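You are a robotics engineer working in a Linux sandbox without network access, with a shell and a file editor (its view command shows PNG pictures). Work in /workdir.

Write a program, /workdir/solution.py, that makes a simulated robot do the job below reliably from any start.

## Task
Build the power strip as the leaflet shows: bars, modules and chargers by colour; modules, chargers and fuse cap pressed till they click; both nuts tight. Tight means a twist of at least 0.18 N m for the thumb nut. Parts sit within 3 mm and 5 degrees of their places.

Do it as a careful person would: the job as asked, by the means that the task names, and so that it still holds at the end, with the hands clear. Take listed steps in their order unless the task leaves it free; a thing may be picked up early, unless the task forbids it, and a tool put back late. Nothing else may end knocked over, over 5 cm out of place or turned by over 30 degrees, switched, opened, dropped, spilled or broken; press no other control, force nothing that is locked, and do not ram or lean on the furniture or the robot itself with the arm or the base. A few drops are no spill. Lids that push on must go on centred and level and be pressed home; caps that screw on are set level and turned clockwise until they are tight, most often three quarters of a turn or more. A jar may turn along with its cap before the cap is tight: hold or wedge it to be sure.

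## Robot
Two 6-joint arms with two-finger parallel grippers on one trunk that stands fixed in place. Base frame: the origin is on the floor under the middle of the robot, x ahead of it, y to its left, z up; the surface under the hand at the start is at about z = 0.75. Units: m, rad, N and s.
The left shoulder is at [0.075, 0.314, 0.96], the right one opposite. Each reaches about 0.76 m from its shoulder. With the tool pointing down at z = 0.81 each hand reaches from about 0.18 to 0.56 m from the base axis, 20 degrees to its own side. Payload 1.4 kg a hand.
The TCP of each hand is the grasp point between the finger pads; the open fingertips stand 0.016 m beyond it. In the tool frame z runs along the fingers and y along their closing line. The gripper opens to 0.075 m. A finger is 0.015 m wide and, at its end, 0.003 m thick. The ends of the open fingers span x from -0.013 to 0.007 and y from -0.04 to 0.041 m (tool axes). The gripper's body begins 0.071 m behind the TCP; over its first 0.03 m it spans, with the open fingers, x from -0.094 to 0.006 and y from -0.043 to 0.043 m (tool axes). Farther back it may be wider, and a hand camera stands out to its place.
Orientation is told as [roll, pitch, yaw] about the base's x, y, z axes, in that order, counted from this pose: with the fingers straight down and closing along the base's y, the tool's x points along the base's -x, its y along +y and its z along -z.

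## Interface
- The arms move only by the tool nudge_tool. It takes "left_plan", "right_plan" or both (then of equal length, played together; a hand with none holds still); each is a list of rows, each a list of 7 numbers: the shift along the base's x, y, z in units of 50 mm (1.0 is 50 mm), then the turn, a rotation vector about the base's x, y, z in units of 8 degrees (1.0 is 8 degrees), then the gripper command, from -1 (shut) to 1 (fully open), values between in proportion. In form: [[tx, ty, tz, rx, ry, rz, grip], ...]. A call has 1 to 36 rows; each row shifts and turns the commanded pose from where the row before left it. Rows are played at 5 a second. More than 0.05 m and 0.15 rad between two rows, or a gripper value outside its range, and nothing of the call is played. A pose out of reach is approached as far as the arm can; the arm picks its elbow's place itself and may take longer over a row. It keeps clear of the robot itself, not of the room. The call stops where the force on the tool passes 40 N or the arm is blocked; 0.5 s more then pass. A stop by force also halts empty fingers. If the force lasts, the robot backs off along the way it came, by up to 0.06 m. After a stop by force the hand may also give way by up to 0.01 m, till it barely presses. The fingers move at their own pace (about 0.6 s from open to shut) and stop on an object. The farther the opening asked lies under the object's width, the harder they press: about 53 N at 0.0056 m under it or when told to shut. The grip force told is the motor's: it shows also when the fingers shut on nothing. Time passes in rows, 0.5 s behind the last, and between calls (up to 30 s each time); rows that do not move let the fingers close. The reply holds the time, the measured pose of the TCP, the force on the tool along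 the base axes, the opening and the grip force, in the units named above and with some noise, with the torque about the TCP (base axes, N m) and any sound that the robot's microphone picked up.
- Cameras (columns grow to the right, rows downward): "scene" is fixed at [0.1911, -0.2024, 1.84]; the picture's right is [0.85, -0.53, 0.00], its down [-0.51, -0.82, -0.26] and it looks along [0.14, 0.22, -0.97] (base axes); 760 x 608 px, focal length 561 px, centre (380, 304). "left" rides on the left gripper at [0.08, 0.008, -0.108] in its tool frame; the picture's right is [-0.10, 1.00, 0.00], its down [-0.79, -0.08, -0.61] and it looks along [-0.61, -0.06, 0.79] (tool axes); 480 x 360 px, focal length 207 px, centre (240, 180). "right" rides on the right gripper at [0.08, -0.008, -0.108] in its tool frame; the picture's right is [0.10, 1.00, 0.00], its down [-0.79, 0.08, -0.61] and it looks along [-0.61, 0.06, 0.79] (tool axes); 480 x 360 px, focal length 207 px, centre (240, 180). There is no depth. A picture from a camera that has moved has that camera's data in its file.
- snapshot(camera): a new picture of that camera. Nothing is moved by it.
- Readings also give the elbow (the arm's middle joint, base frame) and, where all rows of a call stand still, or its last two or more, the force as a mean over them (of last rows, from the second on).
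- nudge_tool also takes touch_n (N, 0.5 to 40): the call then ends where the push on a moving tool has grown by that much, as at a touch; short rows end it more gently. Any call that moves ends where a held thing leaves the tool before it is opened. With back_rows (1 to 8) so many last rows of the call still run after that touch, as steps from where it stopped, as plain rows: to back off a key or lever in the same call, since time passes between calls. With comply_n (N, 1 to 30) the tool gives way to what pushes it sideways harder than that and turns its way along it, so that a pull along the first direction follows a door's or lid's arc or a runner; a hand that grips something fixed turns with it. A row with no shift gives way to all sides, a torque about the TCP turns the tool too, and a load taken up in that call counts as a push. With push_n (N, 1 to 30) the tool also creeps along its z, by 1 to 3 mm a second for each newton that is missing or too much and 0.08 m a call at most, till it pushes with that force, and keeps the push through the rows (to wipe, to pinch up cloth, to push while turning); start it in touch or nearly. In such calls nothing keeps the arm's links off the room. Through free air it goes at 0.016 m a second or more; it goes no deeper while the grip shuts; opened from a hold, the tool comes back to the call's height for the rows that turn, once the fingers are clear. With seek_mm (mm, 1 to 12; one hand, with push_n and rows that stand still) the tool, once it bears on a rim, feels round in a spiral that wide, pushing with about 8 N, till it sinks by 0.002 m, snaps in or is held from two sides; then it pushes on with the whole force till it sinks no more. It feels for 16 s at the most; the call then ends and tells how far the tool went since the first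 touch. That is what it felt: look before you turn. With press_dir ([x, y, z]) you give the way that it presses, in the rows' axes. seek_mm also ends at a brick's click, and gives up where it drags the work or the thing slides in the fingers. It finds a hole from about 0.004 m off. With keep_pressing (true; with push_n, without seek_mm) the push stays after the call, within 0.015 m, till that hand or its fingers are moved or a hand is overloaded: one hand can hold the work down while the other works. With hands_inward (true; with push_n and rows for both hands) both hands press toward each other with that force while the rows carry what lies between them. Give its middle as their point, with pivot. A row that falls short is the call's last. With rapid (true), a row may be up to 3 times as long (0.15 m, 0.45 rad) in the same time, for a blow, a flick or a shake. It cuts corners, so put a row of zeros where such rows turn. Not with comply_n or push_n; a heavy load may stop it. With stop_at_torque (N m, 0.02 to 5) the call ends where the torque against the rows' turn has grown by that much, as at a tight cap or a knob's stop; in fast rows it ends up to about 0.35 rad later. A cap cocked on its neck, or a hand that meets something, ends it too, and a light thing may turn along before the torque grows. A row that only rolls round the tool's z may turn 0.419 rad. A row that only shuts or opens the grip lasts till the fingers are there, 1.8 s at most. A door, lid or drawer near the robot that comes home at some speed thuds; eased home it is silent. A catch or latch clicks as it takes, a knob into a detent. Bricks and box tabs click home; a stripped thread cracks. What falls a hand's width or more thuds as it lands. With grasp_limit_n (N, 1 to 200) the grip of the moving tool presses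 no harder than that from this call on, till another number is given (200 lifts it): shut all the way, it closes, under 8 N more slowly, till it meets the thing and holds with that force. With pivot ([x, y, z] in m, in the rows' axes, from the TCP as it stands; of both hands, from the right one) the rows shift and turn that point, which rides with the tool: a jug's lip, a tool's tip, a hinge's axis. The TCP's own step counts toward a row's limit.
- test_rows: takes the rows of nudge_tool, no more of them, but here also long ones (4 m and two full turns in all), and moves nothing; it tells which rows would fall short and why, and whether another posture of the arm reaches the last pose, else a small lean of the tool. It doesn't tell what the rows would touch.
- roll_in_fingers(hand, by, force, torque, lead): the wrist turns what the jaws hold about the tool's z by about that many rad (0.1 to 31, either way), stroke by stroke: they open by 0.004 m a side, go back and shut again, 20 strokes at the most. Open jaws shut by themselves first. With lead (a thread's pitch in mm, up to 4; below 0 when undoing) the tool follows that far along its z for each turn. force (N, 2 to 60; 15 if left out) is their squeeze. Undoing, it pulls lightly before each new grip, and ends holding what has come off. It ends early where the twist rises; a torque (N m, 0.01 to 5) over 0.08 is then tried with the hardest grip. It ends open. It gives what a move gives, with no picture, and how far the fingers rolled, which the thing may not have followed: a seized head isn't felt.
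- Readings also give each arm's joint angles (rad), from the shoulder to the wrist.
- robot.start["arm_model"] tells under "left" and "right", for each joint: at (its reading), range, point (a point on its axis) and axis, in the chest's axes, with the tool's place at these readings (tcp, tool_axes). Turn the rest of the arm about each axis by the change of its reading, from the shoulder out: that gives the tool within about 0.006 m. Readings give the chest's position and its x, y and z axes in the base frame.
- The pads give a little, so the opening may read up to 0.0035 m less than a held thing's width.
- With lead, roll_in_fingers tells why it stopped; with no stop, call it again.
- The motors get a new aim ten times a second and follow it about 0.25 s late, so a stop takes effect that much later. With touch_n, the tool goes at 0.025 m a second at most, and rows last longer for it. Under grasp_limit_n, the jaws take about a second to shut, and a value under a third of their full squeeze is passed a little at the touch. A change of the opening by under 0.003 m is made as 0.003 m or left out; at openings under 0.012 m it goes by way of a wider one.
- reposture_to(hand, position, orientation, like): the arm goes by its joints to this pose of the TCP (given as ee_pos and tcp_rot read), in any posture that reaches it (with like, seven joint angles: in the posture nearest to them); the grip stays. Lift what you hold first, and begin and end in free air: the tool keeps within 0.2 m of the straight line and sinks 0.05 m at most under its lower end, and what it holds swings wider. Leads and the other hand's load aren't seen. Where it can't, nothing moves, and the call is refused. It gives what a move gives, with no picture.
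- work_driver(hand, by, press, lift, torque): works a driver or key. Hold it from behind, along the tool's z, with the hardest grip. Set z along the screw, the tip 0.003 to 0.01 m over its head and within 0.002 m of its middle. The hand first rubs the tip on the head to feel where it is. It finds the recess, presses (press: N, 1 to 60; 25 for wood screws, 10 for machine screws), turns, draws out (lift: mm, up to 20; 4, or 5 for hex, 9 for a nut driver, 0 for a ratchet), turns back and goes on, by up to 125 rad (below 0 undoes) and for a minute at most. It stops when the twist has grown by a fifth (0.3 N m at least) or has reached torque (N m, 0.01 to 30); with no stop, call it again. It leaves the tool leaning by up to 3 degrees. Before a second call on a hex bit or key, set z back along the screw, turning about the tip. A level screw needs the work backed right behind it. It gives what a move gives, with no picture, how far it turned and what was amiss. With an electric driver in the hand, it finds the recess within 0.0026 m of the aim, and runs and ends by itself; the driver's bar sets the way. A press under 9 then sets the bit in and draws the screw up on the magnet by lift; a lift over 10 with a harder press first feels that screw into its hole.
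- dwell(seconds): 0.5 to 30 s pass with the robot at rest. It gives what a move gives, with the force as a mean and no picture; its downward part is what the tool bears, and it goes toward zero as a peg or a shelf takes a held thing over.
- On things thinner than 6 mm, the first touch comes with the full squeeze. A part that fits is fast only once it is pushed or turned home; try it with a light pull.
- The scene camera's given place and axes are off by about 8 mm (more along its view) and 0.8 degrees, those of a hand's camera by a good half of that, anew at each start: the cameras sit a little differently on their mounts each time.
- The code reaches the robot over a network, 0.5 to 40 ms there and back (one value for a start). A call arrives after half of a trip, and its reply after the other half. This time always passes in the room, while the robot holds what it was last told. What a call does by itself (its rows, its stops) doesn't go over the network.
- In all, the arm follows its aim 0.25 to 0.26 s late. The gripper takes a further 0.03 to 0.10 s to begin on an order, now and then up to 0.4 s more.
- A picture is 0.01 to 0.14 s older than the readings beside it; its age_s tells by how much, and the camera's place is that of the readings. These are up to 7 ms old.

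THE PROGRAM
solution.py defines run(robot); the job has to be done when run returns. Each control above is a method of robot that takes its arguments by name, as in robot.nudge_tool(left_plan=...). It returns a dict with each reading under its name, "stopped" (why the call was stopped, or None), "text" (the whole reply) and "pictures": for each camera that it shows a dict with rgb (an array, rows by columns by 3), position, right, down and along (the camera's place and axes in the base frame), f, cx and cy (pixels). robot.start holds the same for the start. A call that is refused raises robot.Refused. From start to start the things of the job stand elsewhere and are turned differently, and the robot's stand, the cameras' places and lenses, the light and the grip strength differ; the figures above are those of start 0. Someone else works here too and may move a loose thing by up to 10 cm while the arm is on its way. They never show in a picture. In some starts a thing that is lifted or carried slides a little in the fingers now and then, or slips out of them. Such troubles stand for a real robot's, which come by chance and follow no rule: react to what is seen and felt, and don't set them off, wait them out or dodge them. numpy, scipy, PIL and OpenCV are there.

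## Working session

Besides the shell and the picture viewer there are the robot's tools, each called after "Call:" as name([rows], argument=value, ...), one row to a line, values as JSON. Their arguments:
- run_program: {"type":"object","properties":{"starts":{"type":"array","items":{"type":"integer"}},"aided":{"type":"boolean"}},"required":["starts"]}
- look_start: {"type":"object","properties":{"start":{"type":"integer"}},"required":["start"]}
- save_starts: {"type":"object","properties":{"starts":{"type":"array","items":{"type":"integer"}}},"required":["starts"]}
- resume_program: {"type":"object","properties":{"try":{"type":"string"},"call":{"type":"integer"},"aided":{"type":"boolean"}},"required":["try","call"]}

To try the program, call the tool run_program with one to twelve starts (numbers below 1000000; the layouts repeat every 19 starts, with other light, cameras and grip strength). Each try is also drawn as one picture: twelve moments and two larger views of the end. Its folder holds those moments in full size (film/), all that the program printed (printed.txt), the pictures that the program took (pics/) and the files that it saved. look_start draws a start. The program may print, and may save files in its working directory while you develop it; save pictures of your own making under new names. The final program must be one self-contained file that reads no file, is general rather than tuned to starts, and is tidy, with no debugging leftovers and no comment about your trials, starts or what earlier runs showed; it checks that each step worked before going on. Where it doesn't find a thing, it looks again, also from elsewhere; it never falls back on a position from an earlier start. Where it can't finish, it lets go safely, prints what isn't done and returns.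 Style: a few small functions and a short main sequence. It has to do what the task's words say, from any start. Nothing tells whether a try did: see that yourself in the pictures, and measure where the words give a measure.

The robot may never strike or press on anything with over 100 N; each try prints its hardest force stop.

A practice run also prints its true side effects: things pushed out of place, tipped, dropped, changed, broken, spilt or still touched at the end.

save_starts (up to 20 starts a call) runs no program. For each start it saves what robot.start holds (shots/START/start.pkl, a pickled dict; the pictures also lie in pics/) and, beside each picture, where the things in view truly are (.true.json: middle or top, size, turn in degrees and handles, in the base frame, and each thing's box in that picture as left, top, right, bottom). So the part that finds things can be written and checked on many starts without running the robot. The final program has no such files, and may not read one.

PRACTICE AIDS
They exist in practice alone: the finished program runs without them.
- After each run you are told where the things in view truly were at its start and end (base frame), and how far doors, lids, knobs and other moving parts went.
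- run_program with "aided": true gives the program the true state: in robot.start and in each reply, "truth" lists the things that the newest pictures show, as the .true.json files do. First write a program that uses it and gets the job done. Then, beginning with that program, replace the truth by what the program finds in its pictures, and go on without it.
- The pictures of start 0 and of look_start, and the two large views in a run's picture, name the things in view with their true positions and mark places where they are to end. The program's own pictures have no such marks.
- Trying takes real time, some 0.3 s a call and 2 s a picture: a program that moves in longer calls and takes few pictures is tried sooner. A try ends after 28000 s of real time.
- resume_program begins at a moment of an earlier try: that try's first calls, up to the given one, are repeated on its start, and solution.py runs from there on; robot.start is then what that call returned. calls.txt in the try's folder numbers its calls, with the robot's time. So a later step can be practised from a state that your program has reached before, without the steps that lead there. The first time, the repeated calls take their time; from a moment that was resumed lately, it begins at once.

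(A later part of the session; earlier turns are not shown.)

```bash
cd /workdir && wc src/*.py && cat src/k_skills.py
```

```text
  102   311  2379 src/a_geo.py
   66   447  3615 src/b_shape.py
   97   803  5568 src/c_parts.py
  183  1335 10715 src/d_view.py
   54   416  3414 src/dbg.py
  147  1157  8554 src/e_arm.py
  157   900  7678 src/f_world.py
   94   504  4334 src/g_motion.py
  200  1389 10754 src/h_find.py
  170  1530 10873 src/i_plan.py
   99   621  4942 src/j_survey.py
  425  2828 20595 src/k_skills.py
   50   207  1777 src/y_job.py
   11    58   486 src/z_final.py
   15    73   769 src/z_main.py
 1870 12579 96453 total
# ---------------------------------------------------------------- picking up and setting down

def backed(hand, height):
    """A tool pose drawn up along the fingers' faces."""
    return moved(hand, unit(Z - hand[2, 1] * hand[:3, 1]) * height)


def park(rig, arm):
    if not arm.held and size(gap(arm.where(), lookout(arm, *PARKED))[:3]) > 0.04:
        rig.follow(arm, route(rig.world, arm, lookout(arm, *PARKED)))


def travel(rig, arm, T):
    park(rig, rig.other(arm))
    rig.follow(arm, route(rig.world, arm, T), rest=2)


def distance(part, point):
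    inside = apply(inv(part.where()), point)
    return size(inside - np.clip(inside, part.shape.low, part.shape.high))


def slips(part, eye=None):
    """How a part may have moved since it was last seen: it slides down and swings between the fingers, or is nudged on the table.

    Left out is what this eye could not tell: a hand sees its own bar edge on, the other one sees small parts
    from too far, and a shaded bar shows no ends."""
    if not isinstance(part.parent, Arm):
        return [] if part.parent else [np.diag(doubt((4, 4, 0), (0, 0, 1.5 if part.long else 6)) ** 2)]
    slide = np.r_[part.parent.where()[2, :3] * [4 * MM, 0, 4 * MM], 0, 0, 0]
    swing = carried(PAD, part.local)[:, 4] * 6 * DEG
    if eye and (part.kind == "bar" if eye is part.parent else not part.long):
        return []
    if part.shape is SHADED_BAR:
        return [np.diag(doubt(0.2, 0.2) ** 2) + np.outer(swing, swing) / 4]
    return [np.diag(doubt((2 if part.long else 0.8, 0.3, 1.5), 0.5) ** 2) + np.outer(slide, slide) + np.outer(swing, swing)]


def look(rig, arm, *wanted):
    """Measures the wanted things and those near a hand in a new picture. Gives those that are where they should be.

    The fuse is too slim to be told from the fingers that hold it."""
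    view, world = rig.view(arm), rig.world
    near = [p for p in world.parts if p.kind != "leaflet" and not (p.kind == "fuse" and p is arm.held)
            and (p in wanted or distance(p, arm.where()[:3, 3]) < 0.08)]
    for part in near:
        if part.shape is SHADED_BAR and part.parent is rig.other(arm):
            world.loosen(part, slips(part)[0] / 16)
    seen = [p for p in sorted(near, key=lambda p: p is not arm.held) if (world.see(arm, view, p, slips(p, arm)) or 0) >= p.proof]
    return seen + [part.parent for part in seen]


def sunk(world, part):
    """A part's pose, lowered onto whatever lies under it."""
    return raised(part.where(), -max(Relief(world, [part]).room(part.where()[None], part.shape.points, 0)[0], 0))


def find_again(rig, part):
    """Looks for a part around where it was last, then from ever more places."""
    last, views = sunk(rig.world, part), []
    posts = [(arm, lookout(arm, *place)) for arm in rig.arms for place in other_lookouts()]
    posts.sort(key=lambda post: size(post[1][:3, 3] - last[:3, 3]))
    part.shape, part.inspected = SHAPES[part.name], False
    for group, reach in ((posts[:4], 0.14), (posts[4:8], 0.3), (posts[8:], 2.0)):
        for arm, T in sorted(group, key=lambda post: post[0].side):
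            travel(rig, arm, T)
            views.append(rig.view(arm))
        if identify(rig, views, part, size(GRID - last[:2, 3]) < reach):
            return
    with rig.world.looking_back():
        if not settle_on(rig.world, views, part, [(last, doubt(mm, mm)) for mm in (2, 5, 10)], part.proof):
            raise Trouble("it was not found")


def inspect(rig, arm, part):
    """Makes sure, from near by, that a part does not lie in a way that only looks alike."""
    part.inspected, before = True, part.where()
    guesses = [(T, lying_doubt(part, 4, 4)) for T in lookalikes(part, before)]
    if len(guesses) > 1 and not part.long:
        views, known = [rig.view(arm)], rig.world.saved()
        if not settle_on(rig.world, views, part, guesses) or size(gap(part.where(), before)[3:]) < 1:
            return rig.world.restore(known)
        raise Trouble("it lies another way round")


def gape(world, part, hand, width):
    """How far the fingers can open around a part."""
    relief = Relief(world, [part])
    fitting = [extra for extra, margin in GAPES if relief.room(hand[None], fingers_at(width + extra), margin)[0] > 0]
    return min(width + max(fitting, default=GAPES[-1][0] + MM), OPEN)


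def let_go(rig, arm, part):
    arm.held = None
    rig.grip(arm, gape(rig.world, part, arm.where(), arm.width + MM))
    rig.line(arm, backed(arm.where(), 0.045))


def scoop(rig, arm, hand, width):
    """Sets the fingertips on the table beside a flat part, and slides them outward off whatever lies in front of it."""
    rig.line(arm, hand, press=5, learn=0)
    arm.opening = width + 2 * MM
    rig.line(arm, moved(hand, hand[:3, 1] * np.sign(hand[0, 1]) * 6 * MM), 0.002, press=2, learn=0)
    rig.follow(arm, [arm.q], press=6, learn=0)


def approach(rig, arm, part, grasp, width):
    """Brings the open fingers around a part, looking at it on the way. They narrow only as late as they have to."""
    tips = apply(part.where() @ grasp, fingers_at(width + 0.025))[:, 2].min()
    clear = apply(part.where(), part.shape.corners)[:, 2].max() - tips + 6 * MM
    arm.opening = min(width + 0.025, OPEN)
    travel(rig, arm, backed(part.where() @ grasp, clear + 0.02))
    if not part.inspected:
        inspect(rig, arm, part)
    for _ in range(2):
        if part not in look(rig, arm, part):
            rig.world.forget(part)
            raise Trouble("it is not where it was")
        hand = part.where() @ grasp
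        arm.opening = gape(rig.world, part, backed(hand, 6 * MM), width)
        rig.reach(arm, backed(hand, clear), 1.5 * MM)
    tolerance, narrow = (2.5 if part.kind == "bar" else 1.2) * MM, gape(rig.world, part, hand, width)
    if narrow < arm.opening:
        rig.reach(arm, backed(hand, 6 * MM), tolerance)
        rig.grip(arm, narrow)
    rig.reach(arm, hand, tolerance)
    if clear < 11 * MM:
        scoop(rig, arm, hand, width)


def holds(arm):
    return arm.held and arm.width > max(arm.held_width - 5 * MM, 0.8 * MM)


def lift(rig, arm):
    """Draws the held part up, ever harder if it sticks."""
    top = raised(arm.where(), 0.03)
    for pull in (0, 3, 6, 10, 15, 21):
        rig.line(arm, top, 0.006, press=-pull, learn=0)
        if arm.where()[2, 3] > top[2, 3] - 0.014:
            break
    else:
        raise Trouble("it is stuck")
    if pull:
        rig.follow(arm, [arm.q], learn=0)


def pick(rig, arm, part, taken, held, width):
    world, giver, tips = rig.world, part.parent, not np.allclose(taken, held)
    part.taken = part.where() @ taken
    approach(rig, arm, part, taken, width)
    look(rig, arm); told(part)  #D
    part.home = part.home if giver in rig.arms else part.where()
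    for squeeze in (6,) if tips else (15,) if width == 18 * MM else (15, 200) if part.long else (200,):
        rig.grip(arm, 0, squeeze)
    if not max(width - 4 * MM, MM) < arm.width < width + (6 if tips else 4) * MM:
        raise Trouble("the fingers did not close on it")
    world.attach(part, arm, doubt((0.5, 4, 0.5), (40 if tips else 3, 1, 5)))
    world.expect(part, inv(held), doubt((50, 0.5, 50), (1, 50, 1)))
    arm.held, arm.held_width = part, width
    if giver in rig.arms:
        let_go(rig, giver, part)
    else:
        lift(rig, arm)
    if tips:
        rig.grip(arm, 0)
    if part not in look(rig, arm, part) and not ((part.long or part.kind == "fuse") and holds(arm)):
        raise Trouble("it is not held as it should be")
    told(part); note("in hand", gap(part.local, inv(held)), arm.width)  #D


def free_stops(rig, part):
    """Poses at which a part can be left for a while: where it lies or other parts lay; for the plate, farther out on its stand."""
    fallen = part.parent is None and part.tipped()
    if part.kind == "plate" and part.parent is None and part.where()[0, 3] < CHEST_HIGH[0] + 0.07:
        return [moved(part.where(), X * out) for out in (0.02, 0.026, 0.032)]
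    if part.long or part.kind == "fuse" and not fallen:
        return []
    rest = lying(part.shape, pose(axes=part.where()[:3, :3])) if fallen else usual_rests(part)[-1]
    spots = rig.spots + [part.where()[:2, 3]] * (part.parent is None)
    stops = np.array([pose([*spot, 0]) @ turned(Z, yaw) @ rest for spot in spots for yaw in range(0, 360, 15)])
    return list(stops[Relief(rig.world, [part]).room(stops, part.shape.points[::3], 4) > -MM])


def set_down(rig, arm, T):
    part = arm.held
    travel(rig, arm, raised(T, 0.02) @ inv(part.local))
    look(rig, arm)
    with suppress(Trouble):
        rig.reach(arm, raised(T, 5 * MM) @ inv(part.local), 1.5 * MM)
    rig.line(arm, T @ inv(part.local), 0.004, press=1.5, learn=0)
    part.shape = SHAPES[part.name]
    rig.world.put(part, None, T, lying_doubt(part, 3, 4))
    let_go(rig, arm, part)


def offer(rig, part):
    """Lifts a bar that lies flat by its edges and holds it up tilted, so that the other hand can take it by its faces."""
    T = part.where()
    side = 1 if T[1, 3] > 0 else -1
    lying_ahead = turned(Z, 90 * np.sign(T[1, 0]) - heading(T[:3, 0])) @ pose(axes=T[:3, :3])
    meeting = pose([0.35, -0.06 * side, 0.87]) @ turned(Z, -50 * side) @ turned(Y, -45) @ lying_ahead
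    arm, grasp, _ = cheapest_way(rig.world, part, Grasps(part, [45 * side * np.sign(T[1, 0])]), [meeting], [])
    pick(rig, arm, part, *grasp)
    travel(rig, arm, meeting @ inv(part.local))
    return Grasps(part, [-10 * side * np.sign(T[1, 0])])


def put_away(rig, arm):
    """Sets the held part down where it came from or on a free spot, or else right where it is."""
    part = arm.held
    stops = np.array([part.home, *free_stops(rig, part)])
    hands = stops @ inv(part.local)
    costs = reach_costs(arm, hands, 0.02) + crowd_costs(Relief(rig.world, [part]), hands, np.full(len(hands), arm.width))
    set_down(rig, arm, stops[costs.argmin()] if np.isfinite(costs.min()) else sunk(rig.world, part))


def free_hands(rig, for_good=False):
    """Empties the hands after trouble. On its way to its seat, a part that cannot be left on the table is kept for another try."""
    for arm in rig.arms:
        part = arm.held
        if holds(arm):
            part.shape = SHAPES[part.name]
            rig.world.attach(part, arm, slips(part)[0])
            look(rig, arm, part)
            if for_good or part.seat is None or free_stops(rig, part):
                put_away(rig, arm)
        elif part or arm.opening == 0:
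            if part:
                rig.world.attach(part, None, doubt(1, 1))
                rig.world.forget(part)
            let_go(rig, arm, part)


# ---------------------------------------------------------------- putting in place

# For each kind: its height in place, how far above that it meets a rim, and is past it (mm), and the pushes that seat it (N).
CLICK = [14, 22, 29, 34, 34]
TIGHT = 0.36
FITS = {"bar": (17, 20, 4, [5]), "deck": (28, 41, 31, [4]), "module": (33.1, 4, 3, CLICK), "block": (33, 36, 28, [4]),
        "plate": (53, 16, 3, [6]), "nut": (63, 6, 3, [2]), "fuse": (49, 16, 14.5, [14, 22, 30, 30]), "cap": (61, 12, 2.8, CLICK),
        "charger": (61.4, 16, 13, CLICK)}


def seats(part, end=0):
    """The poses on the chassis at which a part is in its place."""
    colour = "black" if part.kind in ("fuse", "cap") else part.name.split()[0]
    x, y = (0, BARS[colour]) if part.kind == "bar" else (BAYS.get(colour, end * STUD), 0)
    yaws = range(0, 360, {"deck": 360, "nut": 15, "fuse": 15, "cap": 15}.get(part.kind, 180))
    rolls = (0, 180) if part.kind == "bar" else (0,)
    return [shifted(x, y, FITS[part.kind][0]) @ turned(Z, yaw) @ turned(X, roll) for yaw in yaws for roll in rolls]


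def offset(rig, part, seat):
    return gap(inv(rig.chassis.where()) @ part.where(), seat)


def holding_at(rig, part, seat, step):
    """The tool pose that holds a part this step away from its seat."""
    return rig.chassis.where() @ moved(seat, np.array(step)) @ inv(part.local)


def post_watcher(rig, arm, part, seat):
    """Brings the free hand's camera to where it sees a part go into its seat from the side."""
    place, worker = (rig.chassis.where() @ seat)[:3, 3], apply(holding_at(rig, part, seat, Z * 0), BULK_POINTS)
    y = arm.side * max(place[1] * arm.side + (0.22 if part.long else 0.17), (worker[:, 1] * arm.side).max() + 0.125, -0.02)
    arm.opening = 0.02
    posts = np.array([hand_pose([place[0] + 0.03 - pitch * 2 * MM, y, 0.89], -10 * arm.side, pitch) for pitch in (5, 15, 25, 35)])
    travel(rig, arm, posts[reach_costs(arm, posts).argmin()])
    return arm


def watch_strip(rig, eyes, part):
    """Measures a part over the strip, and makes sure that the strip is where it was, or finds where it has been moved."""
    before = rig.world.saved()
    for spread in (0, 10, 30, 60):
        rig.world.loosen(rig.chassis, doubt((spread, spread, 0), (0, 0, spread / 10)))
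        if all(rig.chassis in look(rig, eye, part, rig.chassis) for eye in eyes[::-1]):
            return
        rig.world.restore(before)
    if not any(rig.chassis in look(rig, eye, rig.chassis) for eye in eyes):
        raise Trouble("the chassis is not where it was")


def height_over(rig, part, seat):
    """How far a part's higher end is over its seat."""
    step = offset(rig, part, seat)
    return step[2] + abs(step[4]) * 0.135 * part.long


def press_home(rig, arm, eyes, seat, pushes):
    """Pushes the held part down ever harder. Tells whether it snapped in or, if it is not meant to, got all the way down."""
    rig.line(arm, holding_at(rig, arm.held, seat, Z * 0), 0.005, press=1, learn=0)
    note("  off", offset(rig, arm.held, seat))  #D
    for push in pushes:
        if rig.follow(arm, [arm.q], rest=3, press=push, learn=0) or "snap" in rig.heard:
            break
    for ease in (3, 0.5)[push < 10:]:
        rig.follow(arm, [arm.q], press=ease, learn=0)
    rig.world.loosen(rig.chassis, doubt((1, 1, 0), (0, 0, 0.3)))
    for eye in eyes * (pushes is not CLICK):
        look(rig, eye, arm.held, rig.chassis)
    note("PRESSED", "snap" in rig.heard, push, offset(rig, arm.held, seat))  #D
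    return "snap" in rig.heard if pushes is CLICK else height_over(rig, arm.held, seat) < 4 * MM


def shake(rig, arm, start):
    """Rubs a part that is caught on the studs to and fro, in ever new directions, while it presses lightly."""
    angles = start + np.arange(7) * 154 * DEG
    rig.follow(arm, [arm.q + arm.strain(4 * np.r_[np.cos(a), np.sin(a), 0, 0, 0, 0]) for a in angles] + [arm.q], press=2, learn=0)
    rig.world.loosen(rig.chassis, doubt((1, 1, 0), (0, 0, 0.3)))


def search_step(rig, part, misses):
    """Where to try after so many misses: along a spiral that is as wide as the part's place is uncertain."""
    slopes = rig.world.relative(part, rig.chassis)[1][:2]
    stride = np.linalg.cholesky(slopes @ rig.world.cov @ slopes.T / 6 + np.eye(2) * (0.35 * MM) ** 2)
    return stride @ [np.cos(2.4 * misses), np.sin(2.4 * misses)] * np.sqrt(max(misses - 1, 0))


def work_in(rig, arm, eyes, seat):
    """Lowers the held part into its seat; where it lands on a rim, it is lifted and tried at a new spot."""
    part, misses, stalls = arm.held, 0, 0
    _, rim, depth, pushes = FITS[part.kind]
    hosts = [p for p in rig.kit if p.kind == "module" and p.fitted and abs(p.seat[0, 3] - seat[0, 3]) < part.shape.high[0]]
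    seat = moved(seat, sum([offset(rig, host, host.seat)[:3] / len(hosts) for host in hosts], Z * 0) * [1, 1, 0])
    while misses < 14:
        for eye in eyes:
            look(rig, eye, part, rig.chassis, *hosts)
        height = height_over(rig, part, seat)
        inside = height < depth * MM or "snap" in rig.heard
        if inside and press_home(rig, arm, eyes, seat, pushes):
            return
        blocked = bool(inside or stalls > 1 or stalls and arm.force[2] > 1.8)
        misses, depth = misses + blocked, height / MM - 1 if inside else depth + 0.3 * blocked
        if blocked and part.kind == "bar" and height > 15 * MM:
            seat = moved(seat, X * 1.5 * MM * np.sign(offset(rig, part, seat)[4]))
        rise = 5 * MM if blocked else -max((4 + 3 * stalls) * MM, 0.6 * (height - rim * MM))
        aside = search_step(rig, part, misses)
        if blocked and part.kind == "plate" and height < 13 * MM and misses % 4:
            shake(rig, arm, misses)
        else:
            rig.follow(arm, arm.joints_for([holding_at(rig, part, seat, [*aside, height + rise * share]) for share in (0.5, 1)]),
                       learn=0.5 if height + rise > (rim + 2) * MM else np.array([0.4, 0.4, 0, 0, 0, 0.4]) * (not stalls))
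        stalls = 0 if blocked or height_over(rig, part, seat) < height - MM else stalls + 1
        note("  off", round(height * 1e3, 1), offset(rig, part, seat), aside * 1e3, blocked, arm.force)  #D
    raise Trouble("it does not go in")


def sits(rig, eyes, part, seat):
    """Tells whether a part that has been let go shows in its seat."""
    if part.kind == "fuse":
        rig.world.put(part, rig.chassis, seat, doubt(1, 2))
    seen = any([part in look(rig, eye, part) for eye in eyes])
    step = np.abs(offset(rig, part, seat))
    note("PLACED", part.name, seen, offset(rig, part, seat)); told(part); told(rig.chassis)  #D
    return seen and step[2] < 4 * MM and step[1] + step[5] * 0.135 * part.long < 3 * MM


def fit(rig, arm, part, seat):
    """Puts the held part into its seat, lets go, and checks that it has stayed there."""
    travel(rig, arm, holding_at(rig, part, seat, Z * (FITS[part.kind][1] + 25) * MM))
    eyes, rig.heard = [arm, post_watcher(rig, rig.other(arm), part, seat)], ""
    keep("over " + part.name, rig)  #D
    watch_strip(rig, eyes, part)
    if part.kind == "bar":
        part.shape, part.measured_in = SHADED_BAR, None
    work_in(rig, arm, eyes, seat)
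    part.fitted = FITS[part.kind][3] is CLICK
    rig.world.attach(part, rig.chassis, doubt(1.5, 2))
    let_go(rig, arm, part)
    if not (sits(rig, eyes, part, seat) or part.fitted):
        raise Trouble("it does not sit in its place")
    rig.world.expect(part, seat, doubt((1, 1, 1), (0.3, 0.3, 30)) if part.kind in ("nut", "fuse", "cap") else doubt((1, 0.8, 0.3), (0.3, 0.3, 1)))
    part.fitted = True


def twist_home(rig, arm):
    """Twists ever harder; tells whether what is held withstands the twist of a tight nut."""
    for twist in np.arange(0.5, 1.5, 0.1):
        rig.follow(arm, [arm.q], rest=2, press=2, twist=twist, learn=0)
        if arm.torque[2] > TIGHT:
            return True
    return False


def tighten(rig, nut):
    """Screws a nut down by quarter turns till it is tight."""
    stroke = np.array([turned(Z, -angle) for angle in np.arange(0, 106, 7.5)])
    grasps = np.array([shifted(z=8) @ turned(Z, yaw) @ turned(Y, -pitch) @ DOWN @ inv(PAD)
                       for yaw in np.arange(22.5, 360, 45) for pitch in range(-10, 41, 5)])
    costs = np.array([reach_costs(arm, nut.where() @ stroke[:, None] @ grasps, 0.01).clip(0, 99).mean(0) for arm in rig.arms])
    arm, grasp = rig.arms[costs.min(1).argmin()], grasps[costs.min(0).argmin()]
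    approach(rig, arm, nut, grasp, 26.4 * MM)
    joints, opening = arm.joints_for(nut.where() @ stroke[:13] @ grasp), arm.opening
    rig.world.put(nut, rig.chassis, raised(nut.seat, -5.5 * MM), doubt((0.5, 0.5, 2), (0.3, 0.3, 15)))
    for _ in range(50):
        rig.grip(arm, 0)
        nut.strokes += 1
        if rig.follow(arm, joints[1:], press=2, learn=0, stop_at_torque=0.15) and twist_home(rig, arm):
            rig.follow(arm, [arm.q], learn=0)
            note("TIGHT", _, arm.torque[2])  #D
            if nut.strokes < 12:
                raise Trouble("it jams on its thread")
            return let_go(rig, arm, nut)
        rig.grip(arm, opening)
        rig.follow(arm, joints[size(joints - arm.q).argmin()::-1], learn=0.3)
    nut.fitted = False
    raise Trouble("it does not get tight")


def fetch(rig, part, places):
    """Takes a part up so that it can be brought to one of its places, if need be by way of spots from where it can be taken better."""
    part.seat, part.fitted = None, False
    for _ in range(4):
        grasps = offer(rig, part) if part.kind == "bar" and part.tipped() else Grasps(part)
        stops = free_stops(rig, part)
        arm, grasp, index = cheapest_way(rig.world, part, grasps, [rig.chassis.where() @ seat for seat in places], stops)
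        pick(rig, arm, part, *grasp)
        if index < len(places):
            return places[index]
        set_down(rig, arm, stops[index - len(places)])
    raise Trouble("it cannot be taken the right way round")
```

```bash
cd /workdir && cat src/y_job.py src/i_plan.py
```

```text
# ---------------------------------------------------------------- the job

ATTEMPTS = 6


def leaflet_steps(rig):
    """Each part with its places, in the leaflet's order; parts of one kind go from left to right."""
    leftward, steps = np.sign(rig.chassis.where()[1, 0]), []
    for kind in FITS:
        parts = sorted([part for part in rig.kit if part.kind == kind], key=lambda part: -part.where()[1, 3] * (kind != "bar"))
        ends = (leftward, -leftward) if kind in ("block", "nut") else repeat(0)
        steps += sorted(zip(parts, map(seats, parts, ends)), key=lambda step: -leftward * step[1][0][0, 3])
    return steps


def install(rig, part, places):
    """Does what is still to be done for one part: find it, fetch it, fit it and, if it is a nut, tighten it."""
    try:
        if part not in rig.world.parts:
            find_again(rig, part)
        if not (part.fitted and size(offset(rig, part, part.seat)[:2]) < 5 * MM):
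            if part.parent not in rig.arms:
                part.seat = fetch(rig, part, places)
            fit(rig, part.parent, part, part.seat)
        if part.kind == "nut":
            tighten(rig, part)
    except Trouble:
        part.failed.append(part.taken)
        raise


def attempt(rig, name, step, *details):
    """Tries a step till it has worked, and tells whether it did."""
    for _ in range(ATTEMPTS):
        try:
            free_hands(rig)
            step(rig, *details)
            return True
        except Trouble as trouble:
            print(f"{name}: {trouble}")
            note("TROUBLE", name, trouble); keep("trouble", rig)  #D
    return False


def withdraw(rig):
    free_hands(rig, for_good=True)
    for arm in sorted(rig.arms, key=lambda arm: -arm.where()[2, 3]):
        park(rig, arm)


# ---------------------------------------------------------------- planning

def box_points(low, high, spacing):
    points = np.stack(np.meshgrid(*[np.linspace(a, b, int((b - a) / spacing) + 2) for a, b in zip(low, high)]), -1)
    return points[((points == low) | (points == high)).any(-1)] * MM


def finger_points():
    rows = [[z] + [np.interp(z, FINGER_LEVELS[:, 0], column) for column in FINGER_LEVELS.T[1:]] for z in np.arange(16, -66, -4.5)]
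    return np.array([(x, side * y, z) for z, far, close, *faces in rows for y in faces for side in ENDS
                     for x in np.linspace(far, close, int((close - far) / 6) + 2)]) * MM


# The robot's chest, with as much of the space under it as a hand rises when it lifts a part.
CHEST_LOW, CHEST_HIGH = np.array([(-0.163, -0.45, 0.78), (0.163, 0.45, 0.88)])
FINGER_POINTS = finger_points()
BULK_POINTS = np.vstack([box_points((-94, -52, -101), (6, 52, -69), 13), box_points((-80, -36, -210), (-8, 36, -101), 25),
                         box_points((-94, -43, -66), (-80, 43, -54), 15),
                         apply(shifted(80, 0, -108) @ turned(Y, -37.6), box_points((-22, -31, -30), (7, 31, 2), 13))])


def fingers_at(opening):
    return FINGER_POINTS + np.sign(FINGER_POINTS) * Y * opening / 2


class Relief:
    """The heights of all known things over the table, in cells of a millimetre."""

    def __init__(self, world, without=()):
        heights = np.full((900, 1500), TABLE, np.float32)
        solids = [apply(part.where(), solid) for part in world.parts if part not in without for solid in part.shape.solids]
        for solid in sorted(solids, key=lambda solid: solid[:, 2].max()):
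            cv2.fillConvexPoly(heights, cv2.convexHull(self.cells(solid)[:, ::-1].copy()), solid[:, 2].max())
        self.heights = {0: heights}

    def cells(self, points):
        return np.clip((points[..., :2] - GRID[0, 0]) / MM + 0.5, 0, [899, 1499]).astype(np.int32)

    def room(self, poses, points, margin):
        """How high the points stay, at each pose, over whatever lies within the margin (mm) of them."""
        if margin not in self.heights:
            self.heights[margin] = cv2.dilate(self.heights[0], cv2.getStructuringElement(cv2.MORPH_ELLIPSE, (2 * margin + 1,) * 2))
        if len(poses) > 500:
            return np.concatenate([self.room(half, points, margin) for half in np.array_split(poses, 2)])
        places = apply_each(poses, points)
        cells = self.cells(places)
        return (places[..., 2] - self.heights[margin][cells[..., 0], cells[..., 1]]).min(1)


# How each kind is gripped: the closing line as a turn of the part's y, the width, the middle of the pads and a cost.
HOLDS = {
    "bar": [(np.eye(4), 3, (0, 0, z), cost) for z, cost in ((3, 0), (5, 1), (7, 2.5))]
    + [(turned(X, -90), 18, (0, y, 0), y - 7) for y in (7.5, 8.5, 9.5)],
    "deck": [(np.eye(4), 56, (0, 0, z), cost) for z, cost in ((2, 0), (5, 1))]
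    + [(turned(Z, 90), 5, (0, y, z), 2 * z - 22 + abs(y) / 20) for y in (-10, 0, 10) for z in (14, 15.5)],
    "plate": [(np.eye(4), 58, (0, 0, z), cost) for z, cost in ((2, 0), (5, 1))] + [(turned(Z, 90), 8.7, (0, 0, 4), 3)],
    "module": [(turned(Z, yaw), 40, (0, 0, z), cost) for yaw in (0, 90) for z, cost in ((22, 0), (25, 1))],
    "block": [(turned(Z, yaw), width, (0, 0, z), cost) for yaw, width in ((0, 56), (90, 34)) for z, cost in ((13, 0), (16, 0.5))],
    "nut": [(turned(Z, 22.5 * k), (28.6, 26.4)[k % 2], (0, 0, z), cost + (3, 0)[k % 2]) for k in range(8) for z, cost in ((12, 0), (15, 0.5))],
    "fuse": [(turned(Z, yaw), 6.3, (0, 0, 29), 0) for yaw in range(0, 180, 20)] + [(np.eye(4), 6.3, (-x, 0, 31), x) for x in (6, 7, 8)],
    "cap": [(turned(Z, yaw), 20.3, (0, 0, z), cost) for yaw in range(0, 180, 15) for z, cost in ((16, 0), (21, 1))],
    "charger": [(turned(Z, yaw), width, (x, 0, z), abs(z - 28) / 8 + abs(x) / 4) for yaw, width in ((0, 33), (90, 22))
                for z in (10, 19, 28, 37) for x in ((0,) if yaw else (-8, -4, 0, 4, 8))]
    + [(turned(X, 90), 44, (x, 0, 22), 4) for x in (-13, 13)]}
PAD = shifted(0, 0, 8)
# How much wider than a part the fingers may open, each with the room (mm) that they then need.
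GAPES = ((14 * MM, 4), (9 * MM, 2), (5 * MM, 1))


class Grasps:
    """All ways to hold a part: the tool's pose in its frame, the width between the fingers, and a cost.

    A bar taken with the hand leaning sideways tips to lie flat between the pads, so it is then held otherwise than taken."""

    def __init__(self, part, alongs=None):
        alongs = alongs or {"bar": range(-64, 65, 32), "plate": (-50, 0, 50)}.get(part.kind, (0,))
        rolls = {"bar": range(-10, 11) if part.tipped() else range(-42, 43, 3), "deck": range(-9, 10, 3), "plate": (-6, 0, 6)}.get(part.kind, (0,))
        pitches = range(-42, 43, 6) if part.long else range(-175, 181, 5) if part.kind == "charger" or part.tipped() else range(-42, 61, 3)
        shorts = (0, 5) if part.kind in ("nut", "cap") else (0,)
        hands, rows = np.array([turned(Y, -pitch) @ DOWN @ inv(PAD) for pitch in pitches]), []
        for (line, width, middle, cost), along, flip, roll, short in product(HOLDS[part.kind], alongs, (0, 180), rolls, shorts):
            pads = shifted(along) @ shifted(*middle) @ line @ turned(Z, flip) @ shifted(-short)
            pinch = shifted(z=(1 - middle[2]) / 2 * (width == 3))
            taken = pads @ pinch @ turned(X, roll) @ inv(pinch) @ hands
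            cost += abs(along) * (1 + cost) / 25 + 1.5 * short + abs(roll) * (3 if width == 18 else 0.5)
            rows += zip(taken, pads @ hands if width == 3 else taken, repeat(width * MM), repeat(cost))
        self.taken, self.held, self.widths, self.costs = map(np.array, zip(*rows))


def raised(poses, height):
    poses = np.array(poses)
    poses[..., 2, 3] += height
    return poses


def reach_costs(arm, hands, lift=0.045):
    """The cost of working at each of these tool poses; infinite beyond the arm's reach."""
    q, above = arm.joints_for(hands), arm.joints_for(raised(hands, lift))
    room = np.minimum(joint_room(q), joint_room(above))
    lean, stretch = np.arccos(np.clip(-hands[..., 2, 2], -1, 1)), np.maximum(45 * DEG - q[..., 2], 0)
    cost = (lean / (30 * DEG)) ** 2 + 2 * np.maximum(1 - room / (20 * DEG), 0) ** 2 + 0.1 * q[..., 5] ** 2 + (stretch / (6 * DEG)) ** 2
    return np.where((room > 2 * DEG) & (lean < 62 * DEG) & (q[..., 0] * arm.side > -1.15) & (q[..., 1] > 0), cost, np.inf)


def crowd_costs(relief, hands, widths):
    """The cost of the open hand's nearness to other things; infinite where it would touch them."""
    costs = np.interp(relief.room(hands, BULK_POINTS, 7), [0, 5 * MM], [15, 0], np.inf)
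    for width in np.unique(widths):
        chosen = np.flatnonzero((widths == width) & np.isfinite(costs))
        costs[chosen] += np.select([relief.room(hands[chosen], fingers_at(width + gape), margin) > 0.7 * MM for gape, margin in GAPES],
                                   [0, 0.5, 2], np.inf)
        for index in chosen[hands[chosen, 0, 3] < 0.35]:
            places = apply(hands[index], np.vstack([fingers_at(width + 0.014), BULK_POINTS]))
            room = np.maximum(CHEST_LOW - places, places - CHEST_HIGH).max(1).min()
            costs[index] += np.interp(room, [2 * MM, 12 * MM, 25 * MM], [40, 6, 0], np.inf)
    return costs


def cheapest_way(world, part, grasps, goals, stops):
    """The cheapest chain of carries from where a part lies to a goal, by way of the stops.

    Gives its first carry: the arm, the grasp, and the number of the goal or stop at which it ends."""
    places, relief = np.array([part.where(), *goals, *stops]), Relief(world, [part])
    holds = [grasps.taken] + [grasps.held] * (len(places) - 1)
    needs = [(0.015, 1)] + [(0.045, 2)] * len(goals) + [(0.03, 1)] * len(stops)
    costs = np.array([[weight * reach_costs(arm, place @ hold, lift) + (np.inf if arm.held else grasps.costs / 2) for arm in world.arms]
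                      for place, hold, (lift, weight) in zip(places, holds, needs)], np.float32)
    costs[0] += 5 * sum(size((places[0] @ grasps.taken - failed)[:, :3, :3]).max(1) < 0.25 for failed in part.failed)
    checked = set()
    while True:
        reached, carries = np.r_[0, np.full(len(places) - 1, np.inf)], {0: []}
        for _ in range(3):
            taken = reached[:, None, None] + costs
            total = (taken.min(0) + costs).reshape(len(places), -1) + 3
            for end in np.flatnonzero(total.min(1) < reached):
                arm, grasp = divmod(total[end].argmin(), len(grasps.held))
                start = taken[:, arm, grasp].argmin()
                reached[end], carries[end] = total[end].min(), carries[start] + [(arm, grasp, end)]
        goal = 1 + reached[1:1 + len(goals)].argmin()
        if goal not in carries:
            raise Trouble("no hand can bring it to its place")
        fresh = {0, *[end for _, _, end in carries[goal]]} - checked
        if not fresh:
            arm, grasp, end = carries[goal][0]
            note("way", part.name, reached[goal], [(int(a), int(g), int(e)) for a, g, e in carries[goal]], len(goals), len(checked))  #D
            return world.arms[arm], (grasps.taken[grasp], grasps.held[grasp], grasps.widths[grasp]), end - 1
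        for index in fresh:
            open_ = np.flatnonzero(np.isfinite(costs[index]).any(0))
            costs[index][:, open_] += crowd_costs(relief, places[index] @ holds[index][open_], grasps.widths[open_])
        checked |= fresh


def route(world, arm, T):
    """Readings along the lowest way to a tool pose that passes clear over everything, and in front of the robot's chest."""
    relief, goal = Relief(world, [arm.held]), arm.joints_for(T)
    load = [apply(arm.held.local, arm.held.shape.points[::5])] if arm.held else []
    points = np.vstack([fingers_at(max(arm.width, arm.opening))[::3], BULK_POINTS, *load])
    count = int(np.abs((goal - arm.q) * [2, 2, 2, 1.3, 1.3, 1]).max() / (0.08 if arm.held else 0.12)) + 1
    level = np.array([arm.where(q) for q in np.linspace(arm.q, goal, count + 1)])
    places = apply_each(level, points)
    level[:, 0, 3] += ((CHEST_HIGH[0] + 0.025 - places[..., 0]) * (np.abs(places) < CHEST_HIGH + 0.02).all(2)).max(1)
    needed = np.maximum((0.035 if arm.held and arm.held.long else 0.018) - relief.room(level, points, 18), 0)
    lifts = np.minimum(np.maximum.accumulate(needed), np.maximum.accumulate(needed[::-1])[::-1])
    poses = np.array([arm.where(), level[0], *raised(level, lifts), level[-1], arm.where(goal)])
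    joints = arm.joints_for(poses[1:][np.abs(np.diff(poses, axis=0)).max((1, 2)) > 2 * MM][:-1])
    joints[:, 3:] = np.clip(joints, JOINT_LOW + 0.02, JOINT_HIGH - 0.02)[:, 3:]
    note("route", arm.name, count, lifts.max(), relief.room(np.array([arm.where(q) for q in [*joints, goal]]), points, 4).min())  #D
    return [*joints, goal]
```

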